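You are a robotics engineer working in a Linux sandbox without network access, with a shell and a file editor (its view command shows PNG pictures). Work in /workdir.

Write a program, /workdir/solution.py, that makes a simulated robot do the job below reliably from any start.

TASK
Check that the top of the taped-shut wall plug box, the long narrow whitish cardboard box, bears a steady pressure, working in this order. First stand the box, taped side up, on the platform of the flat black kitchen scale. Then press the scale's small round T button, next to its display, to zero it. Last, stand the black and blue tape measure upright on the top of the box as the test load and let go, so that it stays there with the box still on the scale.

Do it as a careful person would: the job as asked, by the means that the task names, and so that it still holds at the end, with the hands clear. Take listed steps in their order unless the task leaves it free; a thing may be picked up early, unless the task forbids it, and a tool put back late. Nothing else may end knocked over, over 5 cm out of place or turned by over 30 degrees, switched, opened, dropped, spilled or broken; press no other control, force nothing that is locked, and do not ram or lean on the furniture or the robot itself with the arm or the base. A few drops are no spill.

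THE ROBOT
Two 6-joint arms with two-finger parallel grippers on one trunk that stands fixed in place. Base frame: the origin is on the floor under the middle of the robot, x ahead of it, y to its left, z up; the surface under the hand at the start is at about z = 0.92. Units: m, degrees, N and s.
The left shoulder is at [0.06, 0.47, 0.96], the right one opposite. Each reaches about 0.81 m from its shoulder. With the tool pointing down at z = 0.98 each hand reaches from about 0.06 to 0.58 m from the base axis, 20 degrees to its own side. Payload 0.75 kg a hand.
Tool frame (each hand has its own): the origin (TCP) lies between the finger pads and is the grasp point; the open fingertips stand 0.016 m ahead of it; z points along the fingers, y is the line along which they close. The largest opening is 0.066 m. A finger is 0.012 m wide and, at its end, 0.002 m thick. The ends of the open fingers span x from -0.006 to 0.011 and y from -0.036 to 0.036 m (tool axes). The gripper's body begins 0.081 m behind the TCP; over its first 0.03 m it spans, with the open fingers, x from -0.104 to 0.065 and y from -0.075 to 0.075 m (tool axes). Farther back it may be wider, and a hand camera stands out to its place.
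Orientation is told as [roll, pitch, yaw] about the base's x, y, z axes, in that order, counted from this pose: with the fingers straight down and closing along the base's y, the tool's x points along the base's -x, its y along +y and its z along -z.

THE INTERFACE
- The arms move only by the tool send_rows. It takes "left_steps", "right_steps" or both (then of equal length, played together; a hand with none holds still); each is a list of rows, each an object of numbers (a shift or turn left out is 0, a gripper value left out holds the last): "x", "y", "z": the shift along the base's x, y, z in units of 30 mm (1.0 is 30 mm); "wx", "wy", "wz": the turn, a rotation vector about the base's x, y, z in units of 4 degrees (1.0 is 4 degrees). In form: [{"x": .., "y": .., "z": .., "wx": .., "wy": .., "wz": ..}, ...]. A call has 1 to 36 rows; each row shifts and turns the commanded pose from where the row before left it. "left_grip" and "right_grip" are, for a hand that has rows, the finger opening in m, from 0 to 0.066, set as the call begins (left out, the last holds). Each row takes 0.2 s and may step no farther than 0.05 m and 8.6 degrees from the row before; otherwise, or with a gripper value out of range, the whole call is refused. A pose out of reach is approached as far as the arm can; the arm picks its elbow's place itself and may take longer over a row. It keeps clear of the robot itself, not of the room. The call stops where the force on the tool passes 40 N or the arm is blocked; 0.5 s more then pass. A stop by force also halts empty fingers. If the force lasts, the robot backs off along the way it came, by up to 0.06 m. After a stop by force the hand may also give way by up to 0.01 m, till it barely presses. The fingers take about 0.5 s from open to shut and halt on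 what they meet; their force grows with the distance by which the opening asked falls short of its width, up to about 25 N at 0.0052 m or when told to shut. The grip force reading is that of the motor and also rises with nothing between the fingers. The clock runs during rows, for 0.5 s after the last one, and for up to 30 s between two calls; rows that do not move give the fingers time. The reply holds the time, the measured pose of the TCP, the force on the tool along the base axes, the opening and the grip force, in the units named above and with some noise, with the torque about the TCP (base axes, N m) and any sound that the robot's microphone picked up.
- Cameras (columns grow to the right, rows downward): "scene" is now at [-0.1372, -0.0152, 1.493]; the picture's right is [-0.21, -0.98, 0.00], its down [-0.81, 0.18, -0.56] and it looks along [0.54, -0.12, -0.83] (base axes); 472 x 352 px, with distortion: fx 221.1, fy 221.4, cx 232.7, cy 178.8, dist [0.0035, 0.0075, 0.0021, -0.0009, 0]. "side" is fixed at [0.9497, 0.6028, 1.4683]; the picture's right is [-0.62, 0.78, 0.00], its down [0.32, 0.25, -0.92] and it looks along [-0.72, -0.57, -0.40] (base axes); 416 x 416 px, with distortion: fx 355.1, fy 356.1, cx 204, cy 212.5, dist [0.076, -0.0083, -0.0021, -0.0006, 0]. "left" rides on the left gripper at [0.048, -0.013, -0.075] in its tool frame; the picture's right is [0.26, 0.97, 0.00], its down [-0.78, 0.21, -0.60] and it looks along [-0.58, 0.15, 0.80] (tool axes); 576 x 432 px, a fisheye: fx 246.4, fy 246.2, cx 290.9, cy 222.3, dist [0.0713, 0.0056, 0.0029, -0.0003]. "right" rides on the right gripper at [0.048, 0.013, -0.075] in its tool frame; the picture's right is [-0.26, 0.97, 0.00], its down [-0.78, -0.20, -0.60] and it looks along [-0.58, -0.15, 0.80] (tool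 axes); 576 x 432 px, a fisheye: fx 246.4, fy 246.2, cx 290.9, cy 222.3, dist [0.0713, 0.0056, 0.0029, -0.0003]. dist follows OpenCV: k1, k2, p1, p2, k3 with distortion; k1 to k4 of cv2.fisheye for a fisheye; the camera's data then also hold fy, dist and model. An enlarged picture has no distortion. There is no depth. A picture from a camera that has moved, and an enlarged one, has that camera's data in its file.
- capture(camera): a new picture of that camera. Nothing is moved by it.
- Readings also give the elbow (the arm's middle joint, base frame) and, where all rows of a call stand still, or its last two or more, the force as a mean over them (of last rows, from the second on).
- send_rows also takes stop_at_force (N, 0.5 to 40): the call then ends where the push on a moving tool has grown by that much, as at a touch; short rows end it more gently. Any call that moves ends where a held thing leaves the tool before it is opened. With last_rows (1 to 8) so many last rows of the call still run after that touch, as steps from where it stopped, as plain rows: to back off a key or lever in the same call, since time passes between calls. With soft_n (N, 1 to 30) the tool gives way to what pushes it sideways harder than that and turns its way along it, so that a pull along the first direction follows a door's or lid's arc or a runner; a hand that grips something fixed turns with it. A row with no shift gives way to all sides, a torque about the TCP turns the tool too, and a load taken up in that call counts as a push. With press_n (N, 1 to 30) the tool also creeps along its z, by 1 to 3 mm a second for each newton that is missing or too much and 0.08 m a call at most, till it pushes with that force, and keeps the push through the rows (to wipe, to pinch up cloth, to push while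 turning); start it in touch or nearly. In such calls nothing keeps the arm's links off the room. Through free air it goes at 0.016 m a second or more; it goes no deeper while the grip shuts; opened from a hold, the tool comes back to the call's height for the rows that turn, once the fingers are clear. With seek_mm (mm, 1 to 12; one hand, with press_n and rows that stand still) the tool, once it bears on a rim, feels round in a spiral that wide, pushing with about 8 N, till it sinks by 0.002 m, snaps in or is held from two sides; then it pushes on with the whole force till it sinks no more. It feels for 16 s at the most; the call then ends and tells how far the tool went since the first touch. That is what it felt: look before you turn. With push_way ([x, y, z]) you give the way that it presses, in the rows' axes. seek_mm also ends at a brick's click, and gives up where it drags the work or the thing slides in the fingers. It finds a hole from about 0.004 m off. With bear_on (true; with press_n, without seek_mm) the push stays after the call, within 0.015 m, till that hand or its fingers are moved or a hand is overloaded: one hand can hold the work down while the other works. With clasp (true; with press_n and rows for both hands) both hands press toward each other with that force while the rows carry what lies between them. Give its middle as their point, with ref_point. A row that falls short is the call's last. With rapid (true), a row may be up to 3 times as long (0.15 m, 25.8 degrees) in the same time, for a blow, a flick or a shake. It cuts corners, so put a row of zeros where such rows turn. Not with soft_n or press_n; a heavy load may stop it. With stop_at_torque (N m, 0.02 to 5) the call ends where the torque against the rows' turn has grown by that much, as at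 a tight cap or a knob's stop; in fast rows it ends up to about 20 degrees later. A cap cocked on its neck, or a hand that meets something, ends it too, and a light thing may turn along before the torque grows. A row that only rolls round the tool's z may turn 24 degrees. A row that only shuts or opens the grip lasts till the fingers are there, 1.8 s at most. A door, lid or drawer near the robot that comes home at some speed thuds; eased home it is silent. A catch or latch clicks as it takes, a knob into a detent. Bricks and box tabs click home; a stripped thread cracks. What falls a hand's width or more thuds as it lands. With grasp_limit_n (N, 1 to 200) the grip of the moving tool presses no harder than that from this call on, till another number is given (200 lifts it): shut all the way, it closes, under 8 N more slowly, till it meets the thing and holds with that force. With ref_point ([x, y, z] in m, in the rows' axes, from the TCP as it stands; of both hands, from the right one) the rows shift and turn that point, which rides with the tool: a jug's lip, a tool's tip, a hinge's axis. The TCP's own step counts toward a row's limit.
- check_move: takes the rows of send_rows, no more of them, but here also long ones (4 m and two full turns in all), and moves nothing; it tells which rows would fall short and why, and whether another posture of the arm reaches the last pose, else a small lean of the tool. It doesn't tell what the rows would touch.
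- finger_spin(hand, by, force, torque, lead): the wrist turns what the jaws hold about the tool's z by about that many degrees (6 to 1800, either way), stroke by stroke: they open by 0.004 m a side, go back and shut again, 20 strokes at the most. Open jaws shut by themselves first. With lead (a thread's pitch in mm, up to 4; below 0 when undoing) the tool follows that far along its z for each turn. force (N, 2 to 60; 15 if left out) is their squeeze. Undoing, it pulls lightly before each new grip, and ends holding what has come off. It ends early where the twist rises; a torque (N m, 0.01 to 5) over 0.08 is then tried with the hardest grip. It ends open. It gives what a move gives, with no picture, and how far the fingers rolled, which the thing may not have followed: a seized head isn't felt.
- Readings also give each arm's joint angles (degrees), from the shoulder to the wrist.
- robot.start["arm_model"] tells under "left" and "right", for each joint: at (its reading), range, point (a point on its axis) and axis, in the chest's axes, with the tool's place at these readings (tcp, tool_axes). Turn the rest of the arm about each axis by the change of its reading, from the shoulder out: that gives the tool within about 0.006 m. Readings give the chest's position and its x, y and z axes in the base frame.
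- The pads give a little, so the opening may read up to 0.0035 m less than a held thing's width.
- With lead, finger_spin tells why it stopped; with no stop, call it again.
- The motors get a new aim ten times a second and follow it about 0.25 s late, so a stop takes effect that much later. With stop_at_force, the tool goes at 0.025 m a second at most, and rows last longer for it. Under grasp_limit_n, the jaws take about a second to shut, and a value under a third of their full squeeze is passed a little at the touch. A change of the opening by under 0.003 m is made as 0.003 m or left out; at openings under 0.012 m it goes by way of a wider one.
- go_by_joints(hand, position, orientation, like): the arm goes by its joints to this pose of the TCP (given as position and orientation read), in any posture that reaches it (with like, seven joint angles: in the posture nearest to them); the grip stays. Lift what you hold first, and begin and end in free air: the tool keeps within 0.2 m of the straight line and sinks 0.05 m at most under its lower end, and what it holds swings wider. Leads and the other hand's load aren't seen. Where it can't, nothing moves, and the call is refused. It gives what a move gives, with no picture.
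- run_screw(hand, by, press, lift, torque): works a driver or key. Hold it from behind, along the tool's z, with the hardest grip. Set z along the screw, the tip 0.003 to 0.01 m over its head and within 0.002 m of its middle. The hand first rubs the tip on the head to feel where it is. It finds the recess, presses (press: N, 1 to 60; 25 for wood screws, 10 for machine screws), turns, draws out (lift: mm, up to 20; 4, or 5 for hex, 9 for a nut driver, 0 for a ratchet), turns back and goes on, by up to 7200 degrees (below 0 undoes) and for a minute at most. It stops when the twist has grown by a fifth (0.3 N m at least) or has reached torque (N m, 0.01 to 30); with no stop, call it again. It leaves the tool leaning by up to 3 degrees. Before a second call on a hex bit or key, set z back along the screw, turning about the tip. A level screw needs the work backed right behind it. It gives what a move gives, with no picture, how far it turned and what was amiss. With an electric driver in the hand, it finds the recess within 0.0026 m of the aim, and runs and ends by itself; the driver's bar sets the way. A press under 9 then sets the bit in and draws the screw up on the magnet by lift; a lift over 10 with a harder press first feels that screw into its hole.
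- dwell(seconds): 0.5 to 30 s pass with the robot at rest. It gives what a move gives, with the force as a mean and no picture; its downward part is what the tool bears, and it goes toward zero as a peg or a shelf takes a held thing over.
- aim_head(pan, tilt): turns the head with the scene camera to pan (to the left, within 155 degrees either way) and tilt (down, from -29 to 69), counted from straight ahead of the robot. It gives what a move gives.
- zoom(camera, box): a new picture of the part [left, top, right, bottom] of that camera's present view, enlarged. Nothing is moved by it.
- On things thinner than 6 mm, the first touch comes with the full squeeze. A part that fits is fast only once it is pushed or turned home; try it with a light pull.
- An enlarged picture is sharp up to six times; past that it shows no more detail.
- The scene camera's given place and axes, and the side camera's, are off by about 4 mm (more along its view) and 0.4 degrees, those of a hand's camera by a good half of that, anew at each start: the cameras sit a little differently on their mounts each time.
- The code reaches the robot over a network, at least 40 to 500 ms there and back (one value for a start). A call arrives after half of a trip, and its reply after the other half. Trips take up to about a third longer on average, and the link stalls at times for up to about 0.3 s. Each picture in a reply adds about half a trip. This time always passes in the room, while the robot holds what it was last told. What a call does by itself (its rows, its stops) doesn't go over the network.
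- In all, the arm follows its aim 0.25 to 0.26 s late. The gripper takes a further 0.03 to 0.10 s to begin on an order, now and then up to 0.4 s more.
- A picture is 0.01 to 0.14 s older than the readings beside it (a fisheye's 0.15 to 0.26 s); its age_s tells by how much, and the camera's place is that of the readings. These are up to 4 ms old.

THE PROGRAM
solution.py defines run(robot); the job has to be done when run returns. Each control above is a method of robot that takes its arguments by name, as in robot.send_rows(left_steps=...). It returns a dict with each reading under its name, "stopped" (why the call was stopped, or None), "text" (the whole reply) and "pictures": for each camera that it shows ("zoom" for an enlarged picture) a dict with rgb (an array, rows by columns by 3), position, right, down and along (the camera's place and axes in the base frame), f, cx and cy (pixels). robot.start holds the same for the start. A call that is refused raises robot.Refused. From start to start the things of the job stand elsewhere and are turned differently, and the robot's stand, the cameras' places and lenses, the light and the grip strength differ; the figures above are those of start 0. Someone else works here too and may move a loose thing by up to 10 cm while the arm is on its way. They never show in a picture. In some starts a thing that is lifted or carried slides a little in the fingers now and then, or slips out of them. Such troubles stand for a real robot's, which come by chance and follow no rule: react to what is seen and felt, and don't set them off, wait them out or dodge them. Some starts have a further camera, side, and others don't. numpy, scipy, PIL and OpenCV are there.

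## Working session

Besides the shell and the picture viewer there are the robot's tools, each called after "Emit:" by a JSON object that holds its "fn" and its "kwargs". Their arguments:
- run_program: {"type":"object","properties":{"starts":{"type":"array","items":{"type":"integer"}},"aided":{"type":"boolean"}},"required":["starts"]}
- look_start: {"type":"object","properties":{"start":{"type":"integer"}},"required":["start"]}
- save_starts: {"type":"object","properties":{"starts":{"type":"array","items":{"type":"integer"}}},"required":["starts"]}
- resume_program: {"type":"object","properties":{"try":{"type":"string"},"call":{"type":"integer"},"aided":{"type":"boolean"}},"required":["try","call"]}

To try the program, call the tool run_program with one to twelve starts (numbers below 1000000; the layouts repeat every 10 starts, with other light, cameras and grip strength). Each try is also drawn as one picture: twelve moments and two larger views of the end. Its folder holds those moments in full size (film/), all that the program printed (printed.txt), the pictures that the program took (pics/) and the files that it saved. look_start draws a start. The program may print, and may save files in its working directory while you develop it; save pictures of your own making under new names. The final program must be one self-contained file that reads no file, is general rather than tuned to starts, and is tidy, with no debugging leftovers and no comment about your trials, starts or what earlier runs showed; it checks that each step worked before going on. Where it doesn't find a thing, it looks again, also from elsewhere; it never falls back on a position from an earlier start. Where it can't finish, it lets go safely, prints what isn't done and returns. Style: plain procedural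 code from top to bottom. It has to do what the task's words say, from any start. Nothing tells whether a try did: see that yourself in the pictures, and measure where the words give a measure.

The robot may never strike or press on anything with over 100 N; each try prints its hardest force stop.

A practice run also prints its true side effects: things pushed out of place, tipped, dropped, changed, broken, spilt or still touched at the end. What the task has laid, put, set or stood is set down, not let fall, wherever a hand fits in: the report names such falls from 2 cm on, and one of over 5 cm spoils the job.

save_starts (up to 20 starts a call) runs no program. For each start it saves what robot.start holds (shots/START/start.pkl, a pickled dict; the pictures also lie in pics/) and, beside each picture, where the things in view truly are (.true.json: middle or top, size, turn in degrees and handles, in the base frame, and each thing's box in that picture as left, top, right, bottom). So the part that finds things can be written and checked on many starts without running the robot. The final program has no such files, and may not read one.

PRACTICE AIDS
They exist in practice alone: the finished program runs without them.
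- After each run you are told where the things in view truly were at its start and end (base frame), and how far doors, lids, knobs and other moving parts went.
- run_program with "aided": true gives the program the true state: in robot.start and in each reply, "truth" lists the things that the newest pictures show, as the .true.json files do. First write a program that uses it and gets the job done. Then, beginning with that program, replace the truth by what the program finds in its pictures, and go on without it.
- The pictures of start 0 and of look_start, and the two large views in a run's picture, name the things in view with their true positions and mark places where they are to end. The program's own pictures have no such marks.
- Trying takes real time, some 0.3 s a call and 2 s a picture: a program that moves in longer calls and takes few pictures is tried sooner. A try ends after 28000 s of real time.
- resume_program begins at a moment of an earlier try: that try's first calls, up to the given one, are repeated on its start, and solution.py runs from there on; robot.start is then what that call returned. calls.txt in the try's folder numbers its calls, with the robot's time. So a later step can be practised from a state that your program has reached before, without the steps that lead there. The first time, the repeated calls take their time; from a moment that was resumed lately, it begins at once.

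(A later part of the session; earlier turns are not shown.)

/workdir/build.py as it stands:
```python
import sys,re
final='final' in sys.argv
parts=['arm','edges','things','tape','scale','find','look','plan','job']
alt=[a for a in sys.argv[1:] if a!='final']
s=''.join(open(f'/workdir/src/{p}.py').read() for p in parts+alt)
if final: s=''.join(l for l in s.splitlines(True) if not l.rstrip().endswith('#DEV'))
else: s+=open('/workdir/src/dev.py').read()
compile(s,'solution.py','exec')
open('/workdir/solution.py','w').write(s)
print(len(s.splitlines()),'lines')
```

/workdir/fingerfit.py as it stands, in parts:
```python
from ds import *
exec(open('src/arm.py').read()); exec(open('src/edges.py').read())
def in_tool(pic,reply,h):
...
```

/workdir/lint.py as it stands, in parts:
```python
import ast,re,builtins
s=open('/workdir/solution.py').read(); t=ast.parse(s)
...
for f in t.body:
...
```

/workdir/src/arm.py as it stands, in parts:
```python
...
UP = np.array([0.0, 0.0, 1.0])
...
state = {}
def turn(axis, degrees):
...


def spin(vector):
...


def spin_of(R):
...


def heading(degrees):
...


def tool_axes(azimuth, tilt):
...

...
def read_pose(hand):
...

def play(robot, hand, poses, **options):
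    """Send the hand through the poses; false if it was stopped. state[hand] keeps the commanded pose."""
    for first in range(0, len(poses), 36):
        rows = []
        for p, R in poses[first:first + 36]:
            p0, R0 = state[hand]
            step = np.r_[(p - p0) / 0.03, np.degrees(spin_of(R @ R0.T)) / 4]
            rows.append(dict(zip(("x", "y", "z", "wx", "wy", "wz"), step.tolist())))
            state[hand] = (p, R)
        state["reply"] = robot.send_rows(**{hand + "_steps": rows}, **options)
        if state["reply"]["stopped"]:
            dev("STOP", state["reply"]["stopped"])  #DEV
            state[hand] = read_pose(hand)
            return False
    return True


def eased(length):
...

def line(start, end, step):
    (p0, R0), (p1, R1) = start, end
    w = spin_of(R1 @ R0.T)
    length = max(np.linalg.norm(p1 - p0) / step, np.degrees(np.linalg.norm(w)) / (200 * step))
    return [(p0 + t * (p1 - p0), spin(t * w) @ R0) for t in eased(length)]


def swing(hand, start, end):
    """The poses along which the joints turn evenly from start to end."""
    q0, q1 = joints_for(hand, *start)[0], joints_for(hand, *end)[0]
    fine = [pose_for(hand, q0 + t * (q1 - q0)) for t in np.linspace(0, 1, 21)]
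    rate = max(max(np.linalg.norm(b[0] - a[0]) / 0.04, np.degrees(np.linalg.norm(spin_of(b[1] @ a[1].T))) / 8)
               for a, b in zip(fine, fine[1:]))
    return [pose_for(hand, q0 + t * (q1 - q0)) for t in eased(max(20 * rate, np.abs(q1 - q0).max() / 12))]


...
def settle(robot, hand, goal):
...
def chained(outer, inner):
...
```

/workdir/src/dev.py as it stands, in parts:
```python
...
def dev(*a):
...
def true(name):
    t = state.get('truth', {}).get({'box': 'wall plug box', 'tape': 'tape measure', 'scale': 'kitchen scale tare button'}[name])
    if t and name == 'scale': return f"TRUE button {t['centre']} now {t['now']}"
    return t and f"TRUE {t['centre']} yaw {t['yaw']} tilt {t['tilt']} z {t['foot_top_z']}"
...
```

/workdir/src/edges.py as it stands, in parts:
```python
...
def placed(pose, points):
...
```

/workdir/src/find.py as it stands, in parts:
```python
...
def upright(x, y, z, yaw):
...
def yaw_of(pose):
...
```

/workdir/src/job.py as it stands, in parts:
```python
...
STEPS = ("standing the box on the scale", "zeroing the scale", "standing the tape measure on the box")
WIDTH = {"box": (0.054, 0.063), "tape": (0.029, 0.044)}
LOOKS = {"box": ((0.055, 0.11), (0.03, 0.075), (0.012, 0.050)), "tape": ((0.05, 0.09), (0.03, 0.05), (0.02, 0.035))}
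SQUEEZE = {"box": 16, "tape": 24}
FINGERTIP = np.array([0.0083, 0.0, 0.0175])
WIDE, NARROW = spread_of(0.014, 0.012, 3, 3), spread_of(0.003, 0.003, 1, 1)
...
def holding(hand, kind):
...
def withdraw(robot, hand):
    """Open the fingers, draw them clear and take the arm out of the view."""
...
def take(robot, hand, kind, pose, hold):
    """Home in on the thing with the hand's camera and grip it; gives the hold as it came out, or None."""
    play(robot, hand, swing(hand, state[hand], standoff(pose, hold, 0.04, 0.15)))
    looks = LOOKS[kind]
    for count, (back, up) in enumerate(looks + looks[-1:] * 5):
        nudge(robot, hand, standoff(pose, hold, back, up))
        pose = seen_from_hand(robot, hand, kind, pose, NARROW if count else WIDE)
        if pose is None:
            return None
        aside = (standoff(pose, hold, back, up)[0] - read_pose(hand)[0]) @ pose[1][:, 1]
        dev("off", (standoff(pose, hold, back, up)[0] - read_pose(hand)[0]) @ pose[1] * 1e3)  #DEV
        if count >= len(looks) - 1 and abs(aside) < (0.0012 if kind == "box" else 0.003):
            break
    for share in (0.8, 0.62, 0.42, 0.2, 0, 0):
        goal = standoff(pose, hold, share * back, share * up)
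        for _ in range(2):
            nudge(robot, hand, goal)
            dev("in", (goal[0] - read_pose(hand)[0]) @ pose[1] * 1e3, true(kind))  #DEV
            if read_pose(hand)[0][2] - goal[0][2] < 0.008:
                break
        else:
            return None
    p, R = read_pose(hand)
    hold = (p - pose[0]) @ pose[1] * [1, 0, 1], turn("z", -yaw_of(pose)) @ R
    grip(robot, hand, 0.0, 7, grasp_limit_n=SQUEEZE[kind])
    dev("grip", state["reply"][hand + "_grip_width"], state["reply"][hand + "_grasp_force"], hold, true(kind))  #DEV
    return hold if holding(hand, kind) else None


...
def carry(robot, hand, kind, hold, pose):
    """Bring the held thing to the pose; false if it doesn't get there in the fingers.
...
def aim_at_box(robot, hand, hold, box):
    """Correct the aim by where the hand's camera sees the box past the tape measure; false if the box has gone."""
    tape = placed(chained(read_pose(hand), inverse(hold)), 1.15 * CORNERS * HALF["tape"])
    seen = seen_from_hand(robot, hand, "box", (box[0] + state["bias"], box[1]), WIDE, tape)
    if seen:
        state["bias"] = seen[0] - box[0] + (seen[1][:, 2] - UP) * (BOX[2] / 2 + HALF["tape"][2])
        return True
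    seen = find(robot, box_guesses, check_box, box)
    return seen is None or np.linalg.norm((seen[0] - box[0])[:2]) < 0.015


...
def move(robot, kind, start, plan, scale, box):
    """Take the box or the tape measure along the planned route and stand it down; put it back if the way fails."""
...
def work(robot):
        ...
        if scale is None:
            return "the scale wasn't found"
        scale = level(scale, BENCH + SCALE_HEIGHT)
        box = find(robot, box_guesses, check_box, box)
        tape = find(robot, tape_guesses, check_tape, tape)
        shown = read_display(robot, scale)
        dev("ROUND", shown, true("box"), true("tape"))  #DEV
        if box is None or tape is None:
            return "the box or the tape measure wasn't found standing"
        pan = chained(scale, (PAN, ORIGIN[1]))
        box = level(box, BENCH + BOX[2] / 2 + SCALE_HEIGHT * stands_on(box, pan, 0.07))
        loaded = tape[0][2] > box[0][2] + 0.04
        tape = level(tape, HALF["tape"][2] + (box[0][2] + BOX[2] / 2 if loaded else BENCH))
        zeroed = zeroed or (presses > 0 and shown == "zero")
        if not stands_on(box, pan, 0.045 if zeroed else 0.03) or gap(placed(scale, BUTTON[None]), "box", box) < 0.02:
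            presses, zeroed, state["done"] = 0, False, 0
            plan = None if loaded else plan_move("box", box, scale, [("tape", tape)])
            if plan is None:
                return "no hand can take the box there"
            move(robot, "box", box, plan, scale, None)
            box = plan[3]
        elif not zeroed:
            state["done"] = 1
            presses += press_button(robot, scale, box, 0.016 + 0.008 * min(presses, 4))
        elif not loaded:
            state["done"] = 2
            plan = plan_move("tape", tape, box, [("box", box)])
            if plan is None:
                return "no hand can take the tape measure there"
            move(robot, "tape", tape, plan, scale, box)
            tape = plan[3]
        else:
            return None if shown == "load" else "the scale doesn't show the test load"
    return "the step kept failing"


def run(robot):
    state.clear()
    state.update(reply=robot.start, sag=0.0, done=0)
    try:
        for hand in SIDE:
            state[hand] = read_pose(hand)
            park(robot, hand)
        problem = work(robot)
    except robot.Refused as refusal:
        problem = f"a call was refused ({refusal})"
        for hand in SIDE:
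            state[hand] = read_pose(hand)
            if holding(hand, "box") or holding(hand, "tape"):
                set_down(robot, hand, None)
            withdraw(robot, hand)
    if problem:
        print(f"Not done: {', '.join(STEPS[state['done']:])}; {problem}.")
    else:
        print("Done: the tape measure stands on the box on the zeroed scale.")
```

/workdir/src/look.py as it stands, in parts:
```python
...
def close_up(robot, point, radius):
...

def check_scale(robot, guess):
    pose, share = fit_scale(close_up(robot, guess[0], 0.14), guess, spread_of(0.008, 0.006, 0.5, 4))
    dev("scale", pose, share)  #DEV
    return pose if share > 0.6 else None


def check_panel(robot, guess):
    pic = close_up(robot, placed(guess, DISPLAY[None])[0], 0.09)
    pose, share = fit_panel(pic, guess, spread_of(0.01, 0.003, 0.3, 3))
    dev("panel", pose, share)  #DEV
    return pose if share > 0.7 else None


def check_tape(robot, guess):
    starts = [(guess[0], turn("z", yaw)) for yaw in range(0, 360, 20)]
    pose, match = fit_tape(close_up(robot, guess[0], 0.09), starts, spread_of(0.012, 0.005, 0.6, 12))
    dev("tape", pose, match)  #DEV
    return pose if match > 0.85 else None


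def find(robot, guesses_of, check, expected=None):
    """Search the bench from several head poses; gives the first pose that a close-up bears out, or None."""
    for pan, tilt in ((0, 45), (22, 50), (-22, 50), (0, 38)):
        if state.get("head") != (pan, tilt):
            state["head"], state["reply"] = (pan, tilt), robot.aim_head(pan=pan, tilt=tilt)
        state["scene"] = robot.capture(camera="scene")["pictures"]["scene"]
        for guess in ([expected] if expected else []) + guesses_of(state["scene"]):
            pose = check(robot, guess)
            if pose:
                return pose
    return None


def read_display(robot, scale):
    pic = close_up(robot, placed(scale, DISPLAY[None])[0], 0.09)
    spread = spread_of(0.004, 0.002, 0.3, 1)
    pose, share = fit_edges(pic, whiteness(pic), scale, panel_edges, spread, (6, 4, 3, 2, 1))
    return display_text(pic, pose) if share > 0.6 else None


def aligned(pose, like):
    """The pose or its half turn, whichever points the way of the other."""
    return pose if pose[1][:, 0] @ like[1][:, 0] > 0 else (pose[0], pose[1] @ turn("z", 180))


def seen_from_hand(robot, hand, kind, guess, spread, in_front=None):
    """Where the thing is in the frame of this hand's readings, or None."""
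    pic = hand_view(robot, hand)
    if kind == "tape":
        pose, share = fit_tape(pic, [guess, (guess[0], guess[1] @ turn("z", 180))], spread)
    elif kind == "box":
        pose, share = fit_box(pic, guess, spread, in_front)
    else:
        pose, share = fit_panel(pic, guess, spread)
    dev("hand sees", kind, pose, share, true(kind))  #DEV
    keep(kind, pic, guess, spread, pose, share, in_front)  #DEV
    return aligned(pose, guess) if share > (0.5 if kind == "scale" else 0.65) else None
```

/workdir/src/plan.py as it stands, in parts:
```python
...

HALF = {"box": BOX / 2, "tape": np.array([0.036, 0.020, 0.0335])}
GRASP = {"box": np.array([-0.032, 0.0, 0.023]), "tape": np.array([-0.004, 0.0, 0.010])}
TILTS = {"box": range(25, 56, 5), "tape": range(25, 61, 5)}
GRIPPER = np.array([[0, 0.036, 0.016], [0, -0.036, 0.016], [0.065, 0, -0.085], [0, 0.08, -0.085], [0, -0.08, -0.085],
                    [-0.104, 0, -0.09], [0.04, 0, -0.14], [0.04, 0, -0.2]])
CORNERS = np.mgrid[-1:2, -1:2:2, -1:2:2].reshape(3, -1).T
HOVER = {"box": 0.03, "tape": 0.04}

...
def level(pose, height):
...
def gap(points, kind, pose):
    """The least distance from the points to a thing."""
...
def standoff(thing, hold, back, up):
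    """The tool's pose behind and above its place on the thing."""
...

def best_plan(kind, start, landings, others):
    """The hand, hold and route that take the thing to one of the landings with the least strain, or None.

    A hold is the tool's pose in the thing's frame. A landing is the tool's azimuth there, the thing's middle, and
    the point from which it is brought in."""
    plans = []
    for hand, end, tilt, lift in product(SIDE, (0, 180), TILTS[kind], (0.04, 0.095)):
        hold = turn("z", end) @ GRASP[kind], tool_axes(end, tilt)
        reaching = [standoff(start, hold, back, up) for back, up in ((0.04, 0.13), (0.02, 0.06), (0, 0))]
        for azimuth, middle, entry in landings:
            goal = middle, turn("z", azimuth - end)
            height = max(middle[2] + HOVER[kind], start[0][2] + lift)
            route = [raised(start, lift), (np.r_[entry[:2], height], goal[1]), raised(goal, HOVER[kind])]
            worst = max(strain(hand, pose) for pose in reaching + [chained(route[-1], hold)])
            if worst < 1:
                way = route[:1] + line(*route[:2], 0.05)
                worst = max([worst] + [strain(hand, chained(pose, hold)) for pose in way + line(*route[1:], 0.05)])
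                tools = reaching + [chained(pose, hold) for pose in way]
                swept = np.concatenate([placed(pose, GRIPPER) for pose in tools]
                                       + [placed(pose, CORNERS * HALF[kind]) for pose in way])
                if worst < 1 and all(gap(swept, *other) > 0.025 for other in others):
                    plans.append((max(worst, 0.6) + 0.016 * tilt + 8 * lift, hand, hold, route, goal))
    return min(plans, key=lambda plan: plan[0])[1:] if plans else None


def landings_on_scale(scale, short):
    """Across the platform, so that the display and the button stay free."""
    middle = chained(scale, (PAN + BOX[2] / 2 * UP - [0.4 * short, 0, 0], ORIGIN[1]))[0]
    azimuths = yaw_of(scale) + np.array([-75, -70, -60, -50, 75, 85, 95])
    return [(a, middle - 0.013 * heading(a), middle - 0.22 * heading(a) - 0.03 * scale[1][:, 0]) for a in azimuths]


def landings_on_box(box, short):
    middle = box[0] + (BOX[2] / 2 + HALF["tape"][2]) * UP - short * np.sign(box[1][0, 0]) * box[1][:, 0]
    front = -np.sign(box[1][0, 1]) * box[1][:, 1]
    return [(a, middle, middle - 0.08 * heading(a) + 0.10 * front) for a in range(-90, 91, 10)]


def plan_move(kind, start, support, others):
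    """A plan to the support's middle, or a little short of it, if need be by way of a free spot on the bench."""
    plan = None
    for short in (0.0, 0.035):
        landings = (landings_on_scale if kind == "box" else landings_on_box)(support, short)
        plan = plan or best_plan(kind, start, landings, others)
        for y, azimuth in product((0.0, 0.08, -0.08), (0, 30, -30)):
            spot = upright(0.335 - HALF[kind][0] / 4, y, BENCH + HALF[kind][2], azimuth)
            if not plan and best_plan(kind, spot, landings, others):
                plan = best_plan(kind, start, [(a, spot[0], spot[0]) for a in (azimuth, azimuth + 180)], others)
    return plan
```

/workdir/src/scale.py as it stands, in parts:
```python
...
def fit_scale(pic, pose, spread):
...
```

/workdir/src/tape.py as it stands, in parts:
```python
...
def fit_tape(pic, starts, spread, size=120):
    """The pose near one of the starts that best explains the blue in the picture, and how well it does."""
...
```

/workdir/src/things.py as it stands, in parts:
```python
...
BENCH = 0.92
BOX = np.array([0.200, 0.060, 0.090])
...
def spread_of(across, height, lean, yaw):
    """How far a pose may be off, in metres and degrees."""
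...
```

View /workdir/v/m.png

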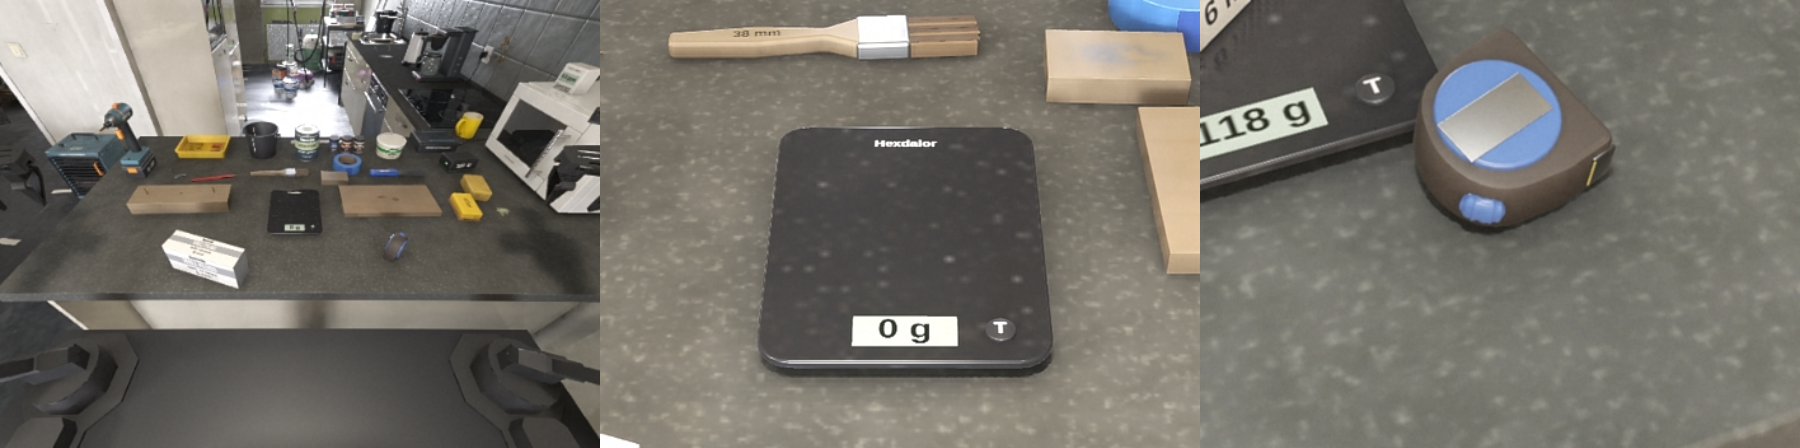

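```bash
cd /workdir && cp -r src src_016 && cat > ed.py <<'EOF'
PARTS=['arm','edges','things','tape','scale','find','look','plan','job']
def sub(*pairs):
    S={p:open(f'/workdir/src/{p}.py').read() for p in PARTS}
    for a,b in pairs:
        hit=[p for p in PARTS if a in S[p]]
        assert len(hit)==1 and S[hit[0]].count(a)==1,(a,hit)
        S[hit[0]]=S[hit[0]].replace(a,b)
    for p in PARTS: open(f'/workdir/src/{p}.py','w').write(S[p])
EOF
python3 - <<'EOF'
from ed import sub
import re
arm=open('src/arm.py').read(); look=open('src/look.py').read()
old_line=arm[arm.index('def line('):arm.index('def swing(')]
old_rd=look[look.index('def read_display('):look.index('def aligned(')]
old_cs=look[look.index('def check_scale('):look.index('def check_panel(')]
old_ct=look[look.index('def check_tape('):look.index('def find(')]
sub(
('def play(robot, hand, poses, **options):','''def distance(start, end, step, degrees):
    """In how many steps of this size one pose gets to the other."""
    angle = np.degrees(np.linalg.norm(spin_of(end[1] @ start[1].T)))
    return max(np.linalg.norm(end[0] - start[0]) / step, angle / degrees)


def between(start, end, shares):
    (p0, R0), (p1, R1) = start, end
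    return [(p0 + t * (p1 - p0), spin(t * spin_of(R1 @ R0.T)) @ R0) for t in shares]


def play(robot, hand, poses, **options):'''),
('''    for first in range(0, len(poses), 36):
''','''    poses = [pose for a, b in zip([state[hand]] + poses, poses)
             for pose in between(a, b, np.linspace(0, 1, int(distance(a, b, 0.048, 8.4)) + 2)[1:])]
    for first in range(0, len(poses), 36):
'''),
(old_line,'''def line(start, end, step):
    return between(start, end, eased(distance(start, end, step, 200 * step)))


'''),
('''    rate = max(max(np.linalg.norm(b[0] - a[0]) / 0.04, np.degrees(np.linalg.norm(spin_of(b[1] @ a[1].T))) / 8)
               for a, b in zip(fine, fine[1:]))
''','''    rate = max(distance(a, b, 0.04, 8) for a, b in zip(fine, fine[1:]))
'''),
(old_rd,''),
(old_cs,old_rd+'''def check_scale(robot, guess):
    pic = close_up(robot, guess[0], 0.14)
    for yaw in (0, 180):
        pose, share = fit_scale(pic, (guess[0], guess[1] @ turn("z", yaw)), spread_of(0.008, 0.006, 0.5, 4))
        dev("scale", pose, share)  #DEV
        if share > 0.5 and read_display(robot, pose):
            return pose
    return None


'''),
('    return pose if share > 0.7 else None\n','    return pose if share > 0.7 and read_display(robot, pose) else None\n'),
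(old_ct,'''def check_tape(robot, guess):
    """The tape measure's pose, standing or, where that fits clearly better, lying on its side."""
    pic, turns = close_up(robot, guess[0], 0.09), [turn("z", yaw) for yaw in range(0, 360, 20)]
    pose, match = fit_tape(pic, [(guess[0], R) for R in turns], spread_of(0.012, 0.005, 0.6, 12))
    dev("tape", pose, match)  #DEV
    if match < 0.94:
        starts = [(guess[0] - 0.012 * UP, R @ turn("x", side)) for R in turns for side in (-90, 90)]
        lying, better = fit_tape(pic, starts, spread_of(0.012, 0.005, 4, 12))
        dev("lying", lying, better)  #DEV
        if better > max(match + 0.02, 0.9):
            return lying
    return pose if match > 0.85 else None


'''),
('    if kind == "tape":\n        pose, share = fit_tape','    if kind in ("tape", "lying"):\n        pose, share = fit_tape'),
('''HALF = {"box": BOX / 2, "tape": np.array([0.036, 0.020, 0.0335])}
GRASP = {"box": np.array([-0.032, 0.0, 0.023]), "tape": np.array([-0.004, 0.0, 0.010])}
TILTS = {"box": range(25, 56, 5), "tape": range(25, 61, 5)}
''','''# The kinds of things moved are the "box", the standing "tape" measure and, after a fall, the "lying" one.
TAPE_HALF = np.array([0.036, 0.020, 0.0335])
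HALF = {"box": BOX / 2, "tape": TAPE_HALF, "lying": TAPE_HALF}
GRASP = {"box": [-0.032, 0.0, 0.023], "tape": [-0.004, 0.0, 0.010], "lying": [-0.002, 0.0, 0.030]}
TILTS = {"box": range(25, 56, 5), "tape": range(25, 61, 5), "lying": (-60, -52, -44, -36, 36, 44, 52, 60)}
CLEARANCE = {"box": 0.025, "tape": 0.025, "lying": 0.005}
'''),
('HOVER = {"box": 0.03, "tape": 0.04}','HOVER = {"box": 0.03, "tape": 0.04, "lying": 0.03}'),
('def best_plan(kind','''def hold_on(kind, end, tilt):
    """The tool's pose in the thing's frame. Lying, the tape measure fits in the fingers only across its round top."""
    if kind == "lying":
        R = tool_axes(end + 90, tilt)
        return GRASP[kind] - R @ [0.003, 0.0, 0.0175], R
    return turn("z", end) @ GRASP[kind], tool_axes(end, tilt)


def best_plan(kind'''),
('''    A hold is the tool's pose in the thing's frame. A landing is the tool's azimuth there, the thing's middle, and
    the point from which it is brought in."""''','''    A landing is the heading of the thing's far end, its middle, and the point from which it is brought in."""'''),
('        hold = turn("z", end) @ GRASP[kind], tool_axes(end, tilt)\n','        hold = hold_on(kind, end, tilt)\n'),
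('''                if worst < 1 and all(gap(swept, *other) > 0.025 for other in others):
                    plans.append((max(worst, 0.6) + 0.016 * tilt''','''                lowest = min(placed(pose, GRIPPER[2:])[:, 2].min() for pose in tools) - BENCH
                if worst < 1 and lowest > 0.022 and all(gap(swept, *other) > CLEARANCE[kind] for other in others):
                    plans.append((max(worst, 0.6) + 0.016 * abs(tilt)'''),
('def plan_move(kind','''def plan_righting(tape, others):
    """A plan that stands the lying tape measure on a free spot of the bench, as near as can be."""
    plan = None
    for y in sorted(np.arange(-0.24, 0.17, 0.08), key=lambda y: abs(y - tape[0][1])):
        spot = np.array([0.325, y, BENCH + TAPE_HALF[2]])
        plan = plan or best_plan("lying", tape, [(a, spot, spot) for a in range(0, 360, 30)], others)
    return plan


def plan_move(kind'''),
('''WIDTH = {"box": (0.054, 0.063), "tape": (0.029, 0.044)}
LOOKS = {"box": ((0.055, 0.11), (0.03, 0.075), (0.012, 0.050)), "tape": ((0.05, 0.09), (0.03, 0.05), (0.02, 0.035))}
SQUEEZE = {"box": 16, "tape": 24}
''','''WIDTH = {"box": (0.054, 0.063), "tape": (0.029, 0.044), "lying": (0.052, 0.0657)}
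LOOKS = {"box": ((0.055, 0.11), (0.03, 0.075), (0.012, 0.05)),
         "tape": ((0.05, 0.09), (0.03, 0.05), (0.02, 0.035)),
         "lying": ((0.05, 0.09), (0.03, 0.06), (0.015, 0.04))}
SQUEEZE = {"box": 16, "tape": 24, "lying": 24}
'''),
('''        aside = (standoff(pose, hold, back, up)[0] - read_pose(hand)[0]) @ pose[1][:, 1]
''','''        goal = standoff(pose, hold, back, up)
        aside = (goal[0] - read_pose(hand)[0]) @ goal[1][:, 1]
'''),
('''    p, R = read_pose(hand)
    hold = (p - pose[0]) @ pose[1] * [1, 0, 1], turn("z", -yaw_of(pose)) @ R
''','''    if kind == "lying":
        hold = hold[0] - 0.025 * UP, hold[1]
        settle(robot, hand, chained(pose, hold))
    else:
        p, R = read_pose(hand)
        hold = (p - pose[0]) @ pose[1] * [1, 0, 1], turn("z", -yaw_of(pose)) @ R
'''),
('''        loaded = tape[0][2] > box[0][2] + 0.04
        tape = level(tape, HALF["tape"][2] + (box[0][2] + BOX[2] / 2 if loaded else BENCH))
''','''        loaded, standing = tape[0][2] > box[0][2] + 0.04, tape[1][2, 2] > 0.9
        if standing:
            tape = level(tape, TAPE_HALF[2] + (box[0][2] + BOX[2] / 2 if loaded else BENCH))
'''),
('''        elif not loaded:
            state["done"] = 2
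            plan = plan_move("tape", tape, box, [("box", box)])
''','''        elif not (loaded and standing):
            state["done"], others = 2, [] if loaded else [("box", box)]
            plan = plan_move("tape", tape, box, others) if standing else plan_righting(tape, others)
'''),
('move(robot, "tape", tape, plan, scale, box)','move(robot, "tape" if standing else "lying", tape, plan, scale, box)'),
('''"the box or the tape measure wasn't found standing"''','''"the " + ("standing box" if box is None else "tape measure") + " wasn't found"'''),
('''            if holding(hand, "box") or holding(hand, "tape"):''','''            if any(holding(hand, kind) for kind in WIDTH):'''),
)
for p in ('plan','job'):
    s=open(f'src/{p}.py').read().replace('HALF["tape"]','TAPE_HALF'); open(f'src/{p}.py','w').write(s)
s=open('src/dev.py').read().replace("'tape': 'tape measure',","'tape': 'tape measure', 'lying': 'tape measure',"); open('src/dev.py','w').write(s)
EOF
python3 build.py final && python3 lint.py && python3 t5.py | cut -c1-150 && cat > t21.py <<'EOF'
from t5 import *
r=np.random.default_rng(0); box=upright(0.54,0.007,0.983,-50)
for x,y in ((0.32,-0.25),(0.42,-0.25),(0.33,-0.1),(0.38,0.0),(0.47,-0.15),(0.35,0.15)):
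    out=[]; t0=time.time()
    for yaw in range(0,360,30):
        tape=(np.array([x,y,0.939]),turn('z',yaw)@turn('x',r.choice([-90,90])))
        p=plan_righting(tape,[('box',box)])
        top=np.degrees(np.arctan2(tape[1][1,2],tape[1][0,2]))
        out.append((round(top),'--' if not p else p[0][0]+('n' if chained(tape,p[1])[1][2,0]<0 else 'f')+str(round(np.degrees(np.arccos(-chained(tape,p[1])[1][2,2]))))))
    print(x,y,' '.join(f'{a}:{b}' for a,b in sorted(out)),round((time.time()-t0)/12,1))
EOF
python3 t21.py
```

```text
1056 lines
once ['run']
long []
unused panel_edges {'pose', 'eye'}
unused scale_edges {'pose', 'eye'}
0 B l tilt 55 az -13->-60 lift 0.04 s 0.07 0.93 to [ 0.54 -0.09] | T r tilt 45 az 4->40 lift 0.04 s 0.56 0.62 to [ 0.54 -0.09] 0.7
1 B l tilt 40 az -15->-50 lift 0.04 s 0.32 0.65 to [0.54 0.01] | T r tilt 60 az 104->50 lift 0.04 s 0.38 0.73 to [0.54 0.01] 0.5
2 B l tilt 40 az 26->-50 lift 0.04 s 0.14 0.65 to [0.54 0.01] | T r tilt 55 az 39->40 lift 0.04 s 0.93 0.90 to [0.54 0.01] 0.6
3 B l tilt 40 az -5->-50 lift 0.04 s 0.00 0.65 to [0.54 0.01] | T r tilt 60 az -38->40 lift 0.04 s 0.49 0.73 to [0.54 0.01] 0.5
4 B l tilt 40 az -56->-50 lift 0.04 s 0.40 0.65 to [0.54 0.01] | T r tilt 60 az -2->40 lift 0.04 s 0.40 0.73 to [0.54 0.01] 0.5
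5 B l tilt 25 az -118->-50 lift 0.04 s 0.00 0.60 to [0.54 0.11] | T r tilt 25 az -2->0 lift 0.04 s 0.00 0.59 to [0.33 0.  ] | T l tilt 45 az 0->-50 li
6 B l tilt 45 az -96->-50 lift 0.04 s 0.16 0.55 to [0.59 0.06] | T r tilt 25 az -7->0 lift 0.04 s 0.00 0.59 to [0.33 0.  ] | T l tilt 60 az 0->-40 lif
7 B l tilt 40 az -71->-50 lift 0.04 s 0.06 0.65 to [0.54 0.01] | T r tilt 60 az -55->40 lift 0.04 s 0.40 0.73 to [0.54 0.01] 0.5
8 B l tilt 55 az 2->-50 lift 0.04 s 0.11 0.87 to [ 0.54 -0.09] | T r tilt 45 az 58->40 lift 0.04 s 0.02 0.60 to [ 0.54 -0.09] 0.5
9 B l tilt 40 az -109->-50 lift 0.04 s 0.12 0.65 to [0.54 0.01] | T r tilt 60 az -40->40 lift 0.04 s 0.47 0.73 to [0.54 0.01] 0.5
0.32 -0.25 -150:rn38 -150:rn38 -120:rn38 -120:rn38 -90:rn54 -90:rn54 -60:rn54 -60:rn54 -30:rf38 -30:rf38 180:rn54 180:rn54 0.5
0.42 -0.25 -150:rn38 -90:rn54 -60:rn54 -30:rf30 -30:rf30 0:-- 30:-- 60:-- 60:-- 90:-- 120:rf38 180:rn54 0.7
0.33 -0.1 -120:rn38 -60:rn54 -60:rn54 -30:rf38 -30:rf38 30:-- 30:-- 60:ln54 90:ln54 90:ln54 180:rn54 180:rn54 0.9
0.38 0.0 -150:rn54 -150:rn54 -120:rn38 -120:rn38 -90:rn54 -60:rn54 -30:-- 90:ln54 120:ln38 150:ln54 180:ln54 180:ln54 0.7
0.47 -0.15 -150:rn38 -150:rn38 -120:rn54 -60:-- -30:-- -30:-- 60:-- 90:-- 90:-- 120:ln54 180:rn54 180:rn54 0.9
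0.35 0.15 -120:lf38 -90:rn46 -60:-- -30:-- 30:lf38 30:lf38 60:ln54 90:ln54 120:ln54 150:ln54 180:ln54 180:ln54 0.9
```

```bash
cd /workdir && python3 - <<'EOF'
from ed import sub
pl=open('src/plan.py').read()
sub(
('''    A landing is the heading of the thing's far end, its middle, and the point from which it is brought in."""''',
 '''    A landing is the thing's axes there when held from behind, its middle, and the point it is brought in from."""'''),
('''        for azimuth, middle, entry in landings:
            goal = middle, turn("z", azimuth - end)
''','''        for axes, middle, entry in landings:
            goal = middle, axes @ turn("z", end)
'''),
('(-60, -52, -44, -36, 36, 44, 52, 60)','(-80, -60, -52, -44, -36, 36, 44, 52, 60, 80)'),
('''    return [(a, middle - 0.013 * heading(a), middle - 0.22 * heading(a) - 0.03 * scale[1][:, 0]) for a in azimuths]''',
 '''    return [(turn("z", a), middle - 0.013 * heading(a), middle - 0.22 * heading(a) - 0.03 * scale[1][:, 0])
            for a in azimuths]'''),
('return [(a, middle, middle - 0.08','return [(turn("z", a), middle, middle - 0.08'),
(pl[pl.index('def plan_righting'):pl.index('def plan_move')],'''def plan_righting(tape, others):
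    """A plan that stands the lying tape measure on a free spot, or else first turns its top toward the robot."""
    stood = [turn("z", yaw) for yaw in range(0, 360, 30)]
    turned = [turn("z", top) @ turn("y", 90) @ turn("z", side) for top in (150, 180, 210) for side in (-90, 90)]
    plan = None
    for options, height in ((stood, TAPE_HALF[2]), (turned, TAPE_HALF[1])):
        for y in sorted(np.arange(-0.24, 0.17, 0.08), key=lambda y: abs(y - tape[0][1])):
            spot = np.array([0.325, y, BENCH + height])
            plan = plan or best_plan("lying", tape, [(axes, spot, spot) for axes in options], others)
    return plan


'''),
('''                plan = best_plan(kind, start, [(a, spot[0], spot[0]) for a in (azimuth, azimuth + 180)], others)''',
 '''                stops = [(turn("z", a), spot[0], spot[0]) for a in (azimuth, azimuth + 180)]
                plan = best_plan(kind, start, stops, others)'''),
('            tape = plan[3]\n','            tape = plan[3] if standing else None\n'),
)
EOF
sed -i 's/r.choice(\[-90,90\])/90/' t21.py; sed -i "s/str(round(np.degrees(np.arccos(-chained(tape,p\[1\])\[1\]\[2,2\])))))/str(round(np.degrees(np.arccos(-chained(tape,p[1])[1][2,2]))))+('' if p[3][1][2,2]>0.9 else 'T'))/" t21.py; python3 t21.py; python3 t5.py | cut -c1-150 | sed -n '1p;6p;7p'
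cat > src/lay.py <<'EOF'


def work(robot):
    """Practice only: lay the tape measure on its side, then try to stand it up again."""
    tape = level(find(robot, tape_guesses, check_tape), BENCH + TAPE_HALF[2])
    box = level(find(robot, box_guesses, check_box), BENCH + 0.045)
    rng = np.random.default_rng(int(abs(tape[0][0]) * 1e7))
    plan = None
    while plan is None:
        spot = np.array([rng.uniform(0.3, 0.41), rng.uniform(-0.3, -0.05), BENCH + 0.042])
        plan = best_plan("tape", tape, [(turn("z", rng.uniform(-120, 120)) @ turn("x", rng.choice([-42, 42])), spot, spot)], [("box", box)])
    hand, hold, route, goal = plan
    hold = take(robot, hand, "tape", tape, hold)
    state["bias"] = read_pose(hand)[0] - chained(tape, hold)[0]
    for pose in route + [goal]:
        carry(robot, hand, "tape", hold, pose)
    withdraw(robot, hand)
    for _ in range(4):
        tape = find(robot, tape_guesses, check_tape)
        dev("ROUND", "x", tape, true("tape"))
        if tape is None or tape[1][2, 2] > 0.9:
            return None if tape else "lost"
        plan = plan_righting(tape, [("box", box)])
        if plan is None:
            return "no plan"
        move(robot, "lying", tape, plan, None, box)
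    return "still lying"
EOF
python3 build.py lay
```

```text
0.32 -0.25 -150:rn38 -120:rn38 -90:rn54 -60:rn54 -30:rf38 0:rf10 30:rf10 60:rf10 90:rf30 120:rf38 150:rn54 180:rn54 0.5
0.42 -0.25 -150:rn38 -120:rn54 -90:rn54 -60:rn54 -30:rf10 0:rf10 30:rf10 60:rf10 90:rf10 120:rf38 150:rn54 180:rn54 0.5
0.33 -0.1 -150:rn54 -120:rn38 -90:rn54 -60:rn54 -30:rf38 0:rf10 30:rf10 60:ln54 90:ln54 120:ln46 150:ln54 180:rn54 0.5
0.38 0.0 -150:rn54 -120:rn38 -90:rn54 -60:rn54 -30:-- 0:-- 30:-- 60:-- 90:ln54 120:ln38 150:ln54 180:ln54 1.2
0.47 -0.15 -150:rn38 -120:rn54 -90:rn54 -60:-- -30:-- 0:-- 30:-- 60:-- 90:-- 120:ln54 150:rn54 180:rn54 1.4
0.35 0.15 -150:ln54 -120:lf38 -90:lf10 -60:lf10 -30:-- 0:lf10 30:lf38 60:ln54 90:ln54 120:ln54 150:ln54 180:ln54 0.7
0 B l tilt 55 az -13->-60 lift 0.04 s 0.07 0.93 to [ 0.54 -0.09] | T r tilt 45 az 4->40 lift 0.04 s 0.56 0.62 to [ 0.54 -0.09] 0.7
5 B l tilt 25 az -118->-50 lift 0.04 s 0.00 0.60 to [0.54 0.11] | T r tilt 25 az -2->-0 lift 0.04 s 0.00 0.59 to [0.33 0.  ] | T l tilt 45 az -0->-50 
6 B l tilt 45 az -96->-50 lift 0.04 s 0.16 0.55 to [0.59 0.06] | T r tilt 25 az -7->0 lift 0.04 s 0.00 0.59 to [0.33 0.  ] | T l tilt 60 az 0->-40 lif
1143 lines
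```

Emit:
{"fn": "run_program", "kwargs": {"starts": [1,3,7,9], "aided": true}}

```text
start 1: the program ran to its end; ended at 157 s after 74 calls; force stops 0; side effects: none; picture: runs/017_start1/film.png
truly, at the start (base frame, m): wall plug box middle [0.379, 0.318, 0.965], turned -15.0 degrees; kitchen scale pan top [0.548, 0.0, 0.938], turned -90.0 degrees; kitchen scale tare button middle [0.444, -0.055, 0.939], slid to -0.0 (shut 0.0, open 0.002); tape measure middle [0.419, -0.259, 0.953], turned 104.0 degrees; right batten screw middle [0.584, 0.27, 0.975], slid to 0.0 (shut 0.0, open 0.022); kitchen scale middle [0.53, 0.0, 0.929], turned -90.0 degrees; screw batten middle [0.58, 0.38, 0.942], turned -88.0 degrees
truly, at the end (base frame, m): wall plug box middle [0.379, 0.318, 0.965], turned -15.0 degrees; kitchen scale pan top [0.548, 0.0, 0.938], turned -90.0 degrees; kitchen scale tare button middle [0.444, -0.055, 0.939], slid to -0.0 (shut 0.0, open 0.002); tape measure middle [0.349, -0.252, 0.953], turned -4.0 degrees; sanding block middle [0.55, -0.57, 0.936], turned -5.0 degrees; screw batten middle [0.58, 0.38, 0.942], turned -88.0 degrees; microwave power dial middle [0.577, -0.84, 1.114], turned to 180.0 degrees (shut 0.0, open 180.0)
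truly, parts that move: kitchen scale tare button slides from 0 (shut) to 2 (open) mm: -0 at the start, -0 to -0 on the way, -0 at the end; right batten screw slides from 0 (shut) to 22 (open) mm: 0 at the start, 0 to 0 on the way, 0 at the end; microwave power dial turns from 0 (shut) to 180 (open) degrees: 180 at the start, 180 to 180 on the way, 180 at the end; left batten screw slides from 0 (shut) to 22 (open) mm: 0 at the start, 0 to 0 on the way, 0 at the end; middle batten screw slides from 0 (shut) to 22 (open) mm: 22 at the start, 22 to 22 on the way, 22 at the end
Done: the tape measure stands on the box on the zeroed scale.

start 3: the program ran to its end; ended at 291 s after 132 calls; force stops 0; side effects: tape measure tipped; picture: runs/017_start3/film.png
truly, at the start (base frame, m): wall plug box middle [0.449, 0.148, 0.965], turned -5.0 degrees; kitchen scale pan top [0.548, 0.0, 0.938], turned -90.0 degrees; kitchen scale tare button middle [0.444, -0.055, 0.939], slid to -0.0 (shut 0.0, open 0.002); tape measure middle [0.325, -0.235, 0.953], turned -38.0 degrees; kitchen scale middle [0.53, 0.0, 0.929], turned -90.0 degrees; right batten screw middle [0.584, 0.27, 0.975], slid to 0.0 (shut 0.0, open 0.022)
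truly, at the end (base frame, m): wall plug box middle [0.449, 0.148, 0.965], turned -5.0 degrees; kitchen scale pan top [0.554, 0.002, 0.938], turned -88.0 degrees; kitchen scale tare button middle [0.452, -0.057, 0.939], slid to -0.0 (shut 0.0, open 0.002); tape measure middle [0.398, -0.089, 0.936], turned 100.0 degrees; sanding block middle [0.55, -0.57, 0.936], turned -5.0 degrees; left batten screw middle [0.576, 0.49, 0.975], slid to 0.0 (shut 0.0, open 0.022); screw batten middle [0.58, 0.38, 0.942], turned -88.0 degrees; microwave power dial middle [0.577, -0.84, 1.114], turned to 180.0 degrees (shut 0.0, open 180.0)
truly, parts that move: kitchen scale tare button slides from 0 (shut) to 2 (open) mm: -0 at the start, -0 to -0 on the way, -0 at the end; right batten screw slides from 0 (shut) to 22 (open) mm: 0 at the start, 0 to 0 on the way, 0 at the end; left batten screw slides from 0 (shut) to 22 (open) mm: 0 at the start, 0 to 0 on the way, 0 at the end; microwave power dial turns from 0 (shut) to 180 (open) degrees: 180 at the start, 180 to 180 on the way, 180 at the end; middle batten screw slides from 0 (shut) to 22 (open) mm: 22 at the start, 22 to 22 on the way, 22 at the end
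Not done: standing the box on the scale, zeroing the scale, standing the tape measure on the box; still lying.

start 7: the program ran to its end; ended at 73 s after 38 calls; force stops 0; side effects: none; picture: runs/017_start7/film.png
truly, at the start (base frame, m): wall plug box middle [0.333, 0.248, 0.965], turned 109.0 degrees; kitchen scale pan top [0.548, 0.0, 0.938], turned -90.0 degrees; kitchen scale tare button middle [0.444, -0.055, 0.939], slid to -0.0 (shut 0.0, open 0.002); tape measure middle [0.434, -0.291, 0.953], turned -55.0 degrees; sanding block middle [0.55, -0.57, 0.936], turned -5.0 degrees; kitchen scale middle [0.53, 0.0, 0.929], turned -90.0 degrees; dented board middle [0.59, -0.32, 0.929], turned -89.0 degrees; right batten screw middle [0.584, 0.27, 0.975], slid to 0.0 (shut 0.0, open 0.022)
truly, at the end (base frame, m): wall plug box middle [0.333, 0.248, 0.965], turned 109.0 degrees; kitchen scale pan top [0.548, 0.0, 0.938], turned -90.0 degrees; kitchen scale tare button middle [0.444, -0.055, 0.939], slid to -0.0 (shut 0.0, open 0.002); tape measure middle [0.392, -0.287, 0.953], turned 80.0 degrees; sanding block middle [0.55, -0.57, 0.936], turned -5.0 degrees; screw batten middle [0.58, 0.38, 0.942], turned -88.0 degrees; dented board middle [0.59, -0.32, 0.929], turned -89.0 degrees; microwave power dial middle [0.577, -0.84, 1.114], turned to 180.0 degrees (shut 0.0, open 180.0)
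truly, parts that move: kitchen scale tare button slides from 0 (shut) to 2 (open) mm: -0 at the start, -0 to -0 on the way, -0 at the end; right batten screw slides from 0 (shut) to 22 (open) mm: 0 at the start, 0 to 0 on the way, 0 at the end; microwave power dial turns from 0 (shut) to 180 (open) degrees: 180 at the start, 180 to 180 on the way, 180 at the end
Done: the tape measure stands on the box on the zeroed scale.

start 9: the program ran to its end; ended at 304 s after 90 calls; force stops 0; side effects: tape measure tipped; tape measure is still touched; picture: runs/017_start9/film.png
truly, at the start (base frame, m): wall plug box middle [0.303, 0.226, 0.965], turned -109.0 degrees; kitchen scale pan top [0.548, 0.0, 0.938], turned -90.0 degrees; kitchen scale tare button middle [0.444, -0.055, 0.939], slid to -0.0 (shut 0.0, open 0.002); tape measure middle [0.358, -0.282, 0.953], turned -40.0 degrees; kitchen scale middle [0.53, 0.0, 0.929], turned -90.0 degrees
truly, at the end (base frame, m): wall plug box middle [0.303, 0.226, 0.965], turned -109.0 degrees; kitchen scale pan top [0.548, 0.0, 0.938], turned -90.0 degrees; kitchen scale tare button middle [0.444, -0.055, 0.939], slid to -0.0 (shut 0.0, open 0.002); tape measure middle [0.278, -0.53, 1.169], turned -100.0 degrees; sanding block middle [0.55, -0.57, 0.936], turned -5.0 degrees; screw batten middle [0.58, 0.38, 0.942], turned -88.0 degrees; microwave power dial middle [0.576, -0.841, 1.114], turned to 180.0 degrees (shut 0.0, open 180.0)
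truly, parts that move: kitchen scale tare button slides from 0 (shut) to 2 (open) mm: -0 at the start, -0 to -0 on the way, -0 at the end; microwave power dial turns from 0 (shut) to 180 (open) degrees: 180 at the start, 180 to 180 on the way, 180 at the end; left batten screw slides from 0 (shut) to 22 (open) mm: 0 at the start, 0 to 0 on the way, 0 at the end
Not done: standing the box on the scale, zeroing the scale, standing the tape measure on the box; lost.
```

```bash
cd /workdir && ls && ls runs | tail -30 && wc -l src/*.py
```

```text
build.py
ds.py
dump.py
ed.py
exp1.py
fing.pkl
fingerfit.py
fingerfit2.py
fingfit.pkl
held.pkl
kf.py
kin.py
kv.py
lg.sh
lint.py
mkfing.py
mont.py
odd.py
pics
runs
shots
solution.py
solution_012.txt
solution_015.txt
src
src_014
src_016
start0
t1.py
t10.py
t11.py
t12.py
t13.py
t14.py
t15.py
t16.py
t17.py
t18.py
t19.py
t2.py
t20.py
t21.py
t3.py
t4.py
t5.py
t6.py
t7.py
t8.py
t9.py
tidy.py
tr.py
v
014_start71
014_start76
015_start100
015_start101
015_start102
015_start103
015_start104
015_start105
015_start106
015_start107
015_start108
015_start109
015_start213
015_start316
016_start100
016_start410
016_start411
016_start412
016_start413
016_start414
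016_start415
016_start416
016_start417
016_start418
016_start419
016_start420
017_start1
017_start3
017_start7
017_start9
  179 src/arm.py
   33 src/dev.py
   93 src/edges.py
   31 src/exp.py
   43 src/exp2.py
   63 src/find.py
  275 src/job.py
   27 src/lay.py
  104 src/look.py
  109 src/plan.py
   57 src/scale.py
  107 src/tape.py
   96 src/things.py
 1217 total
```

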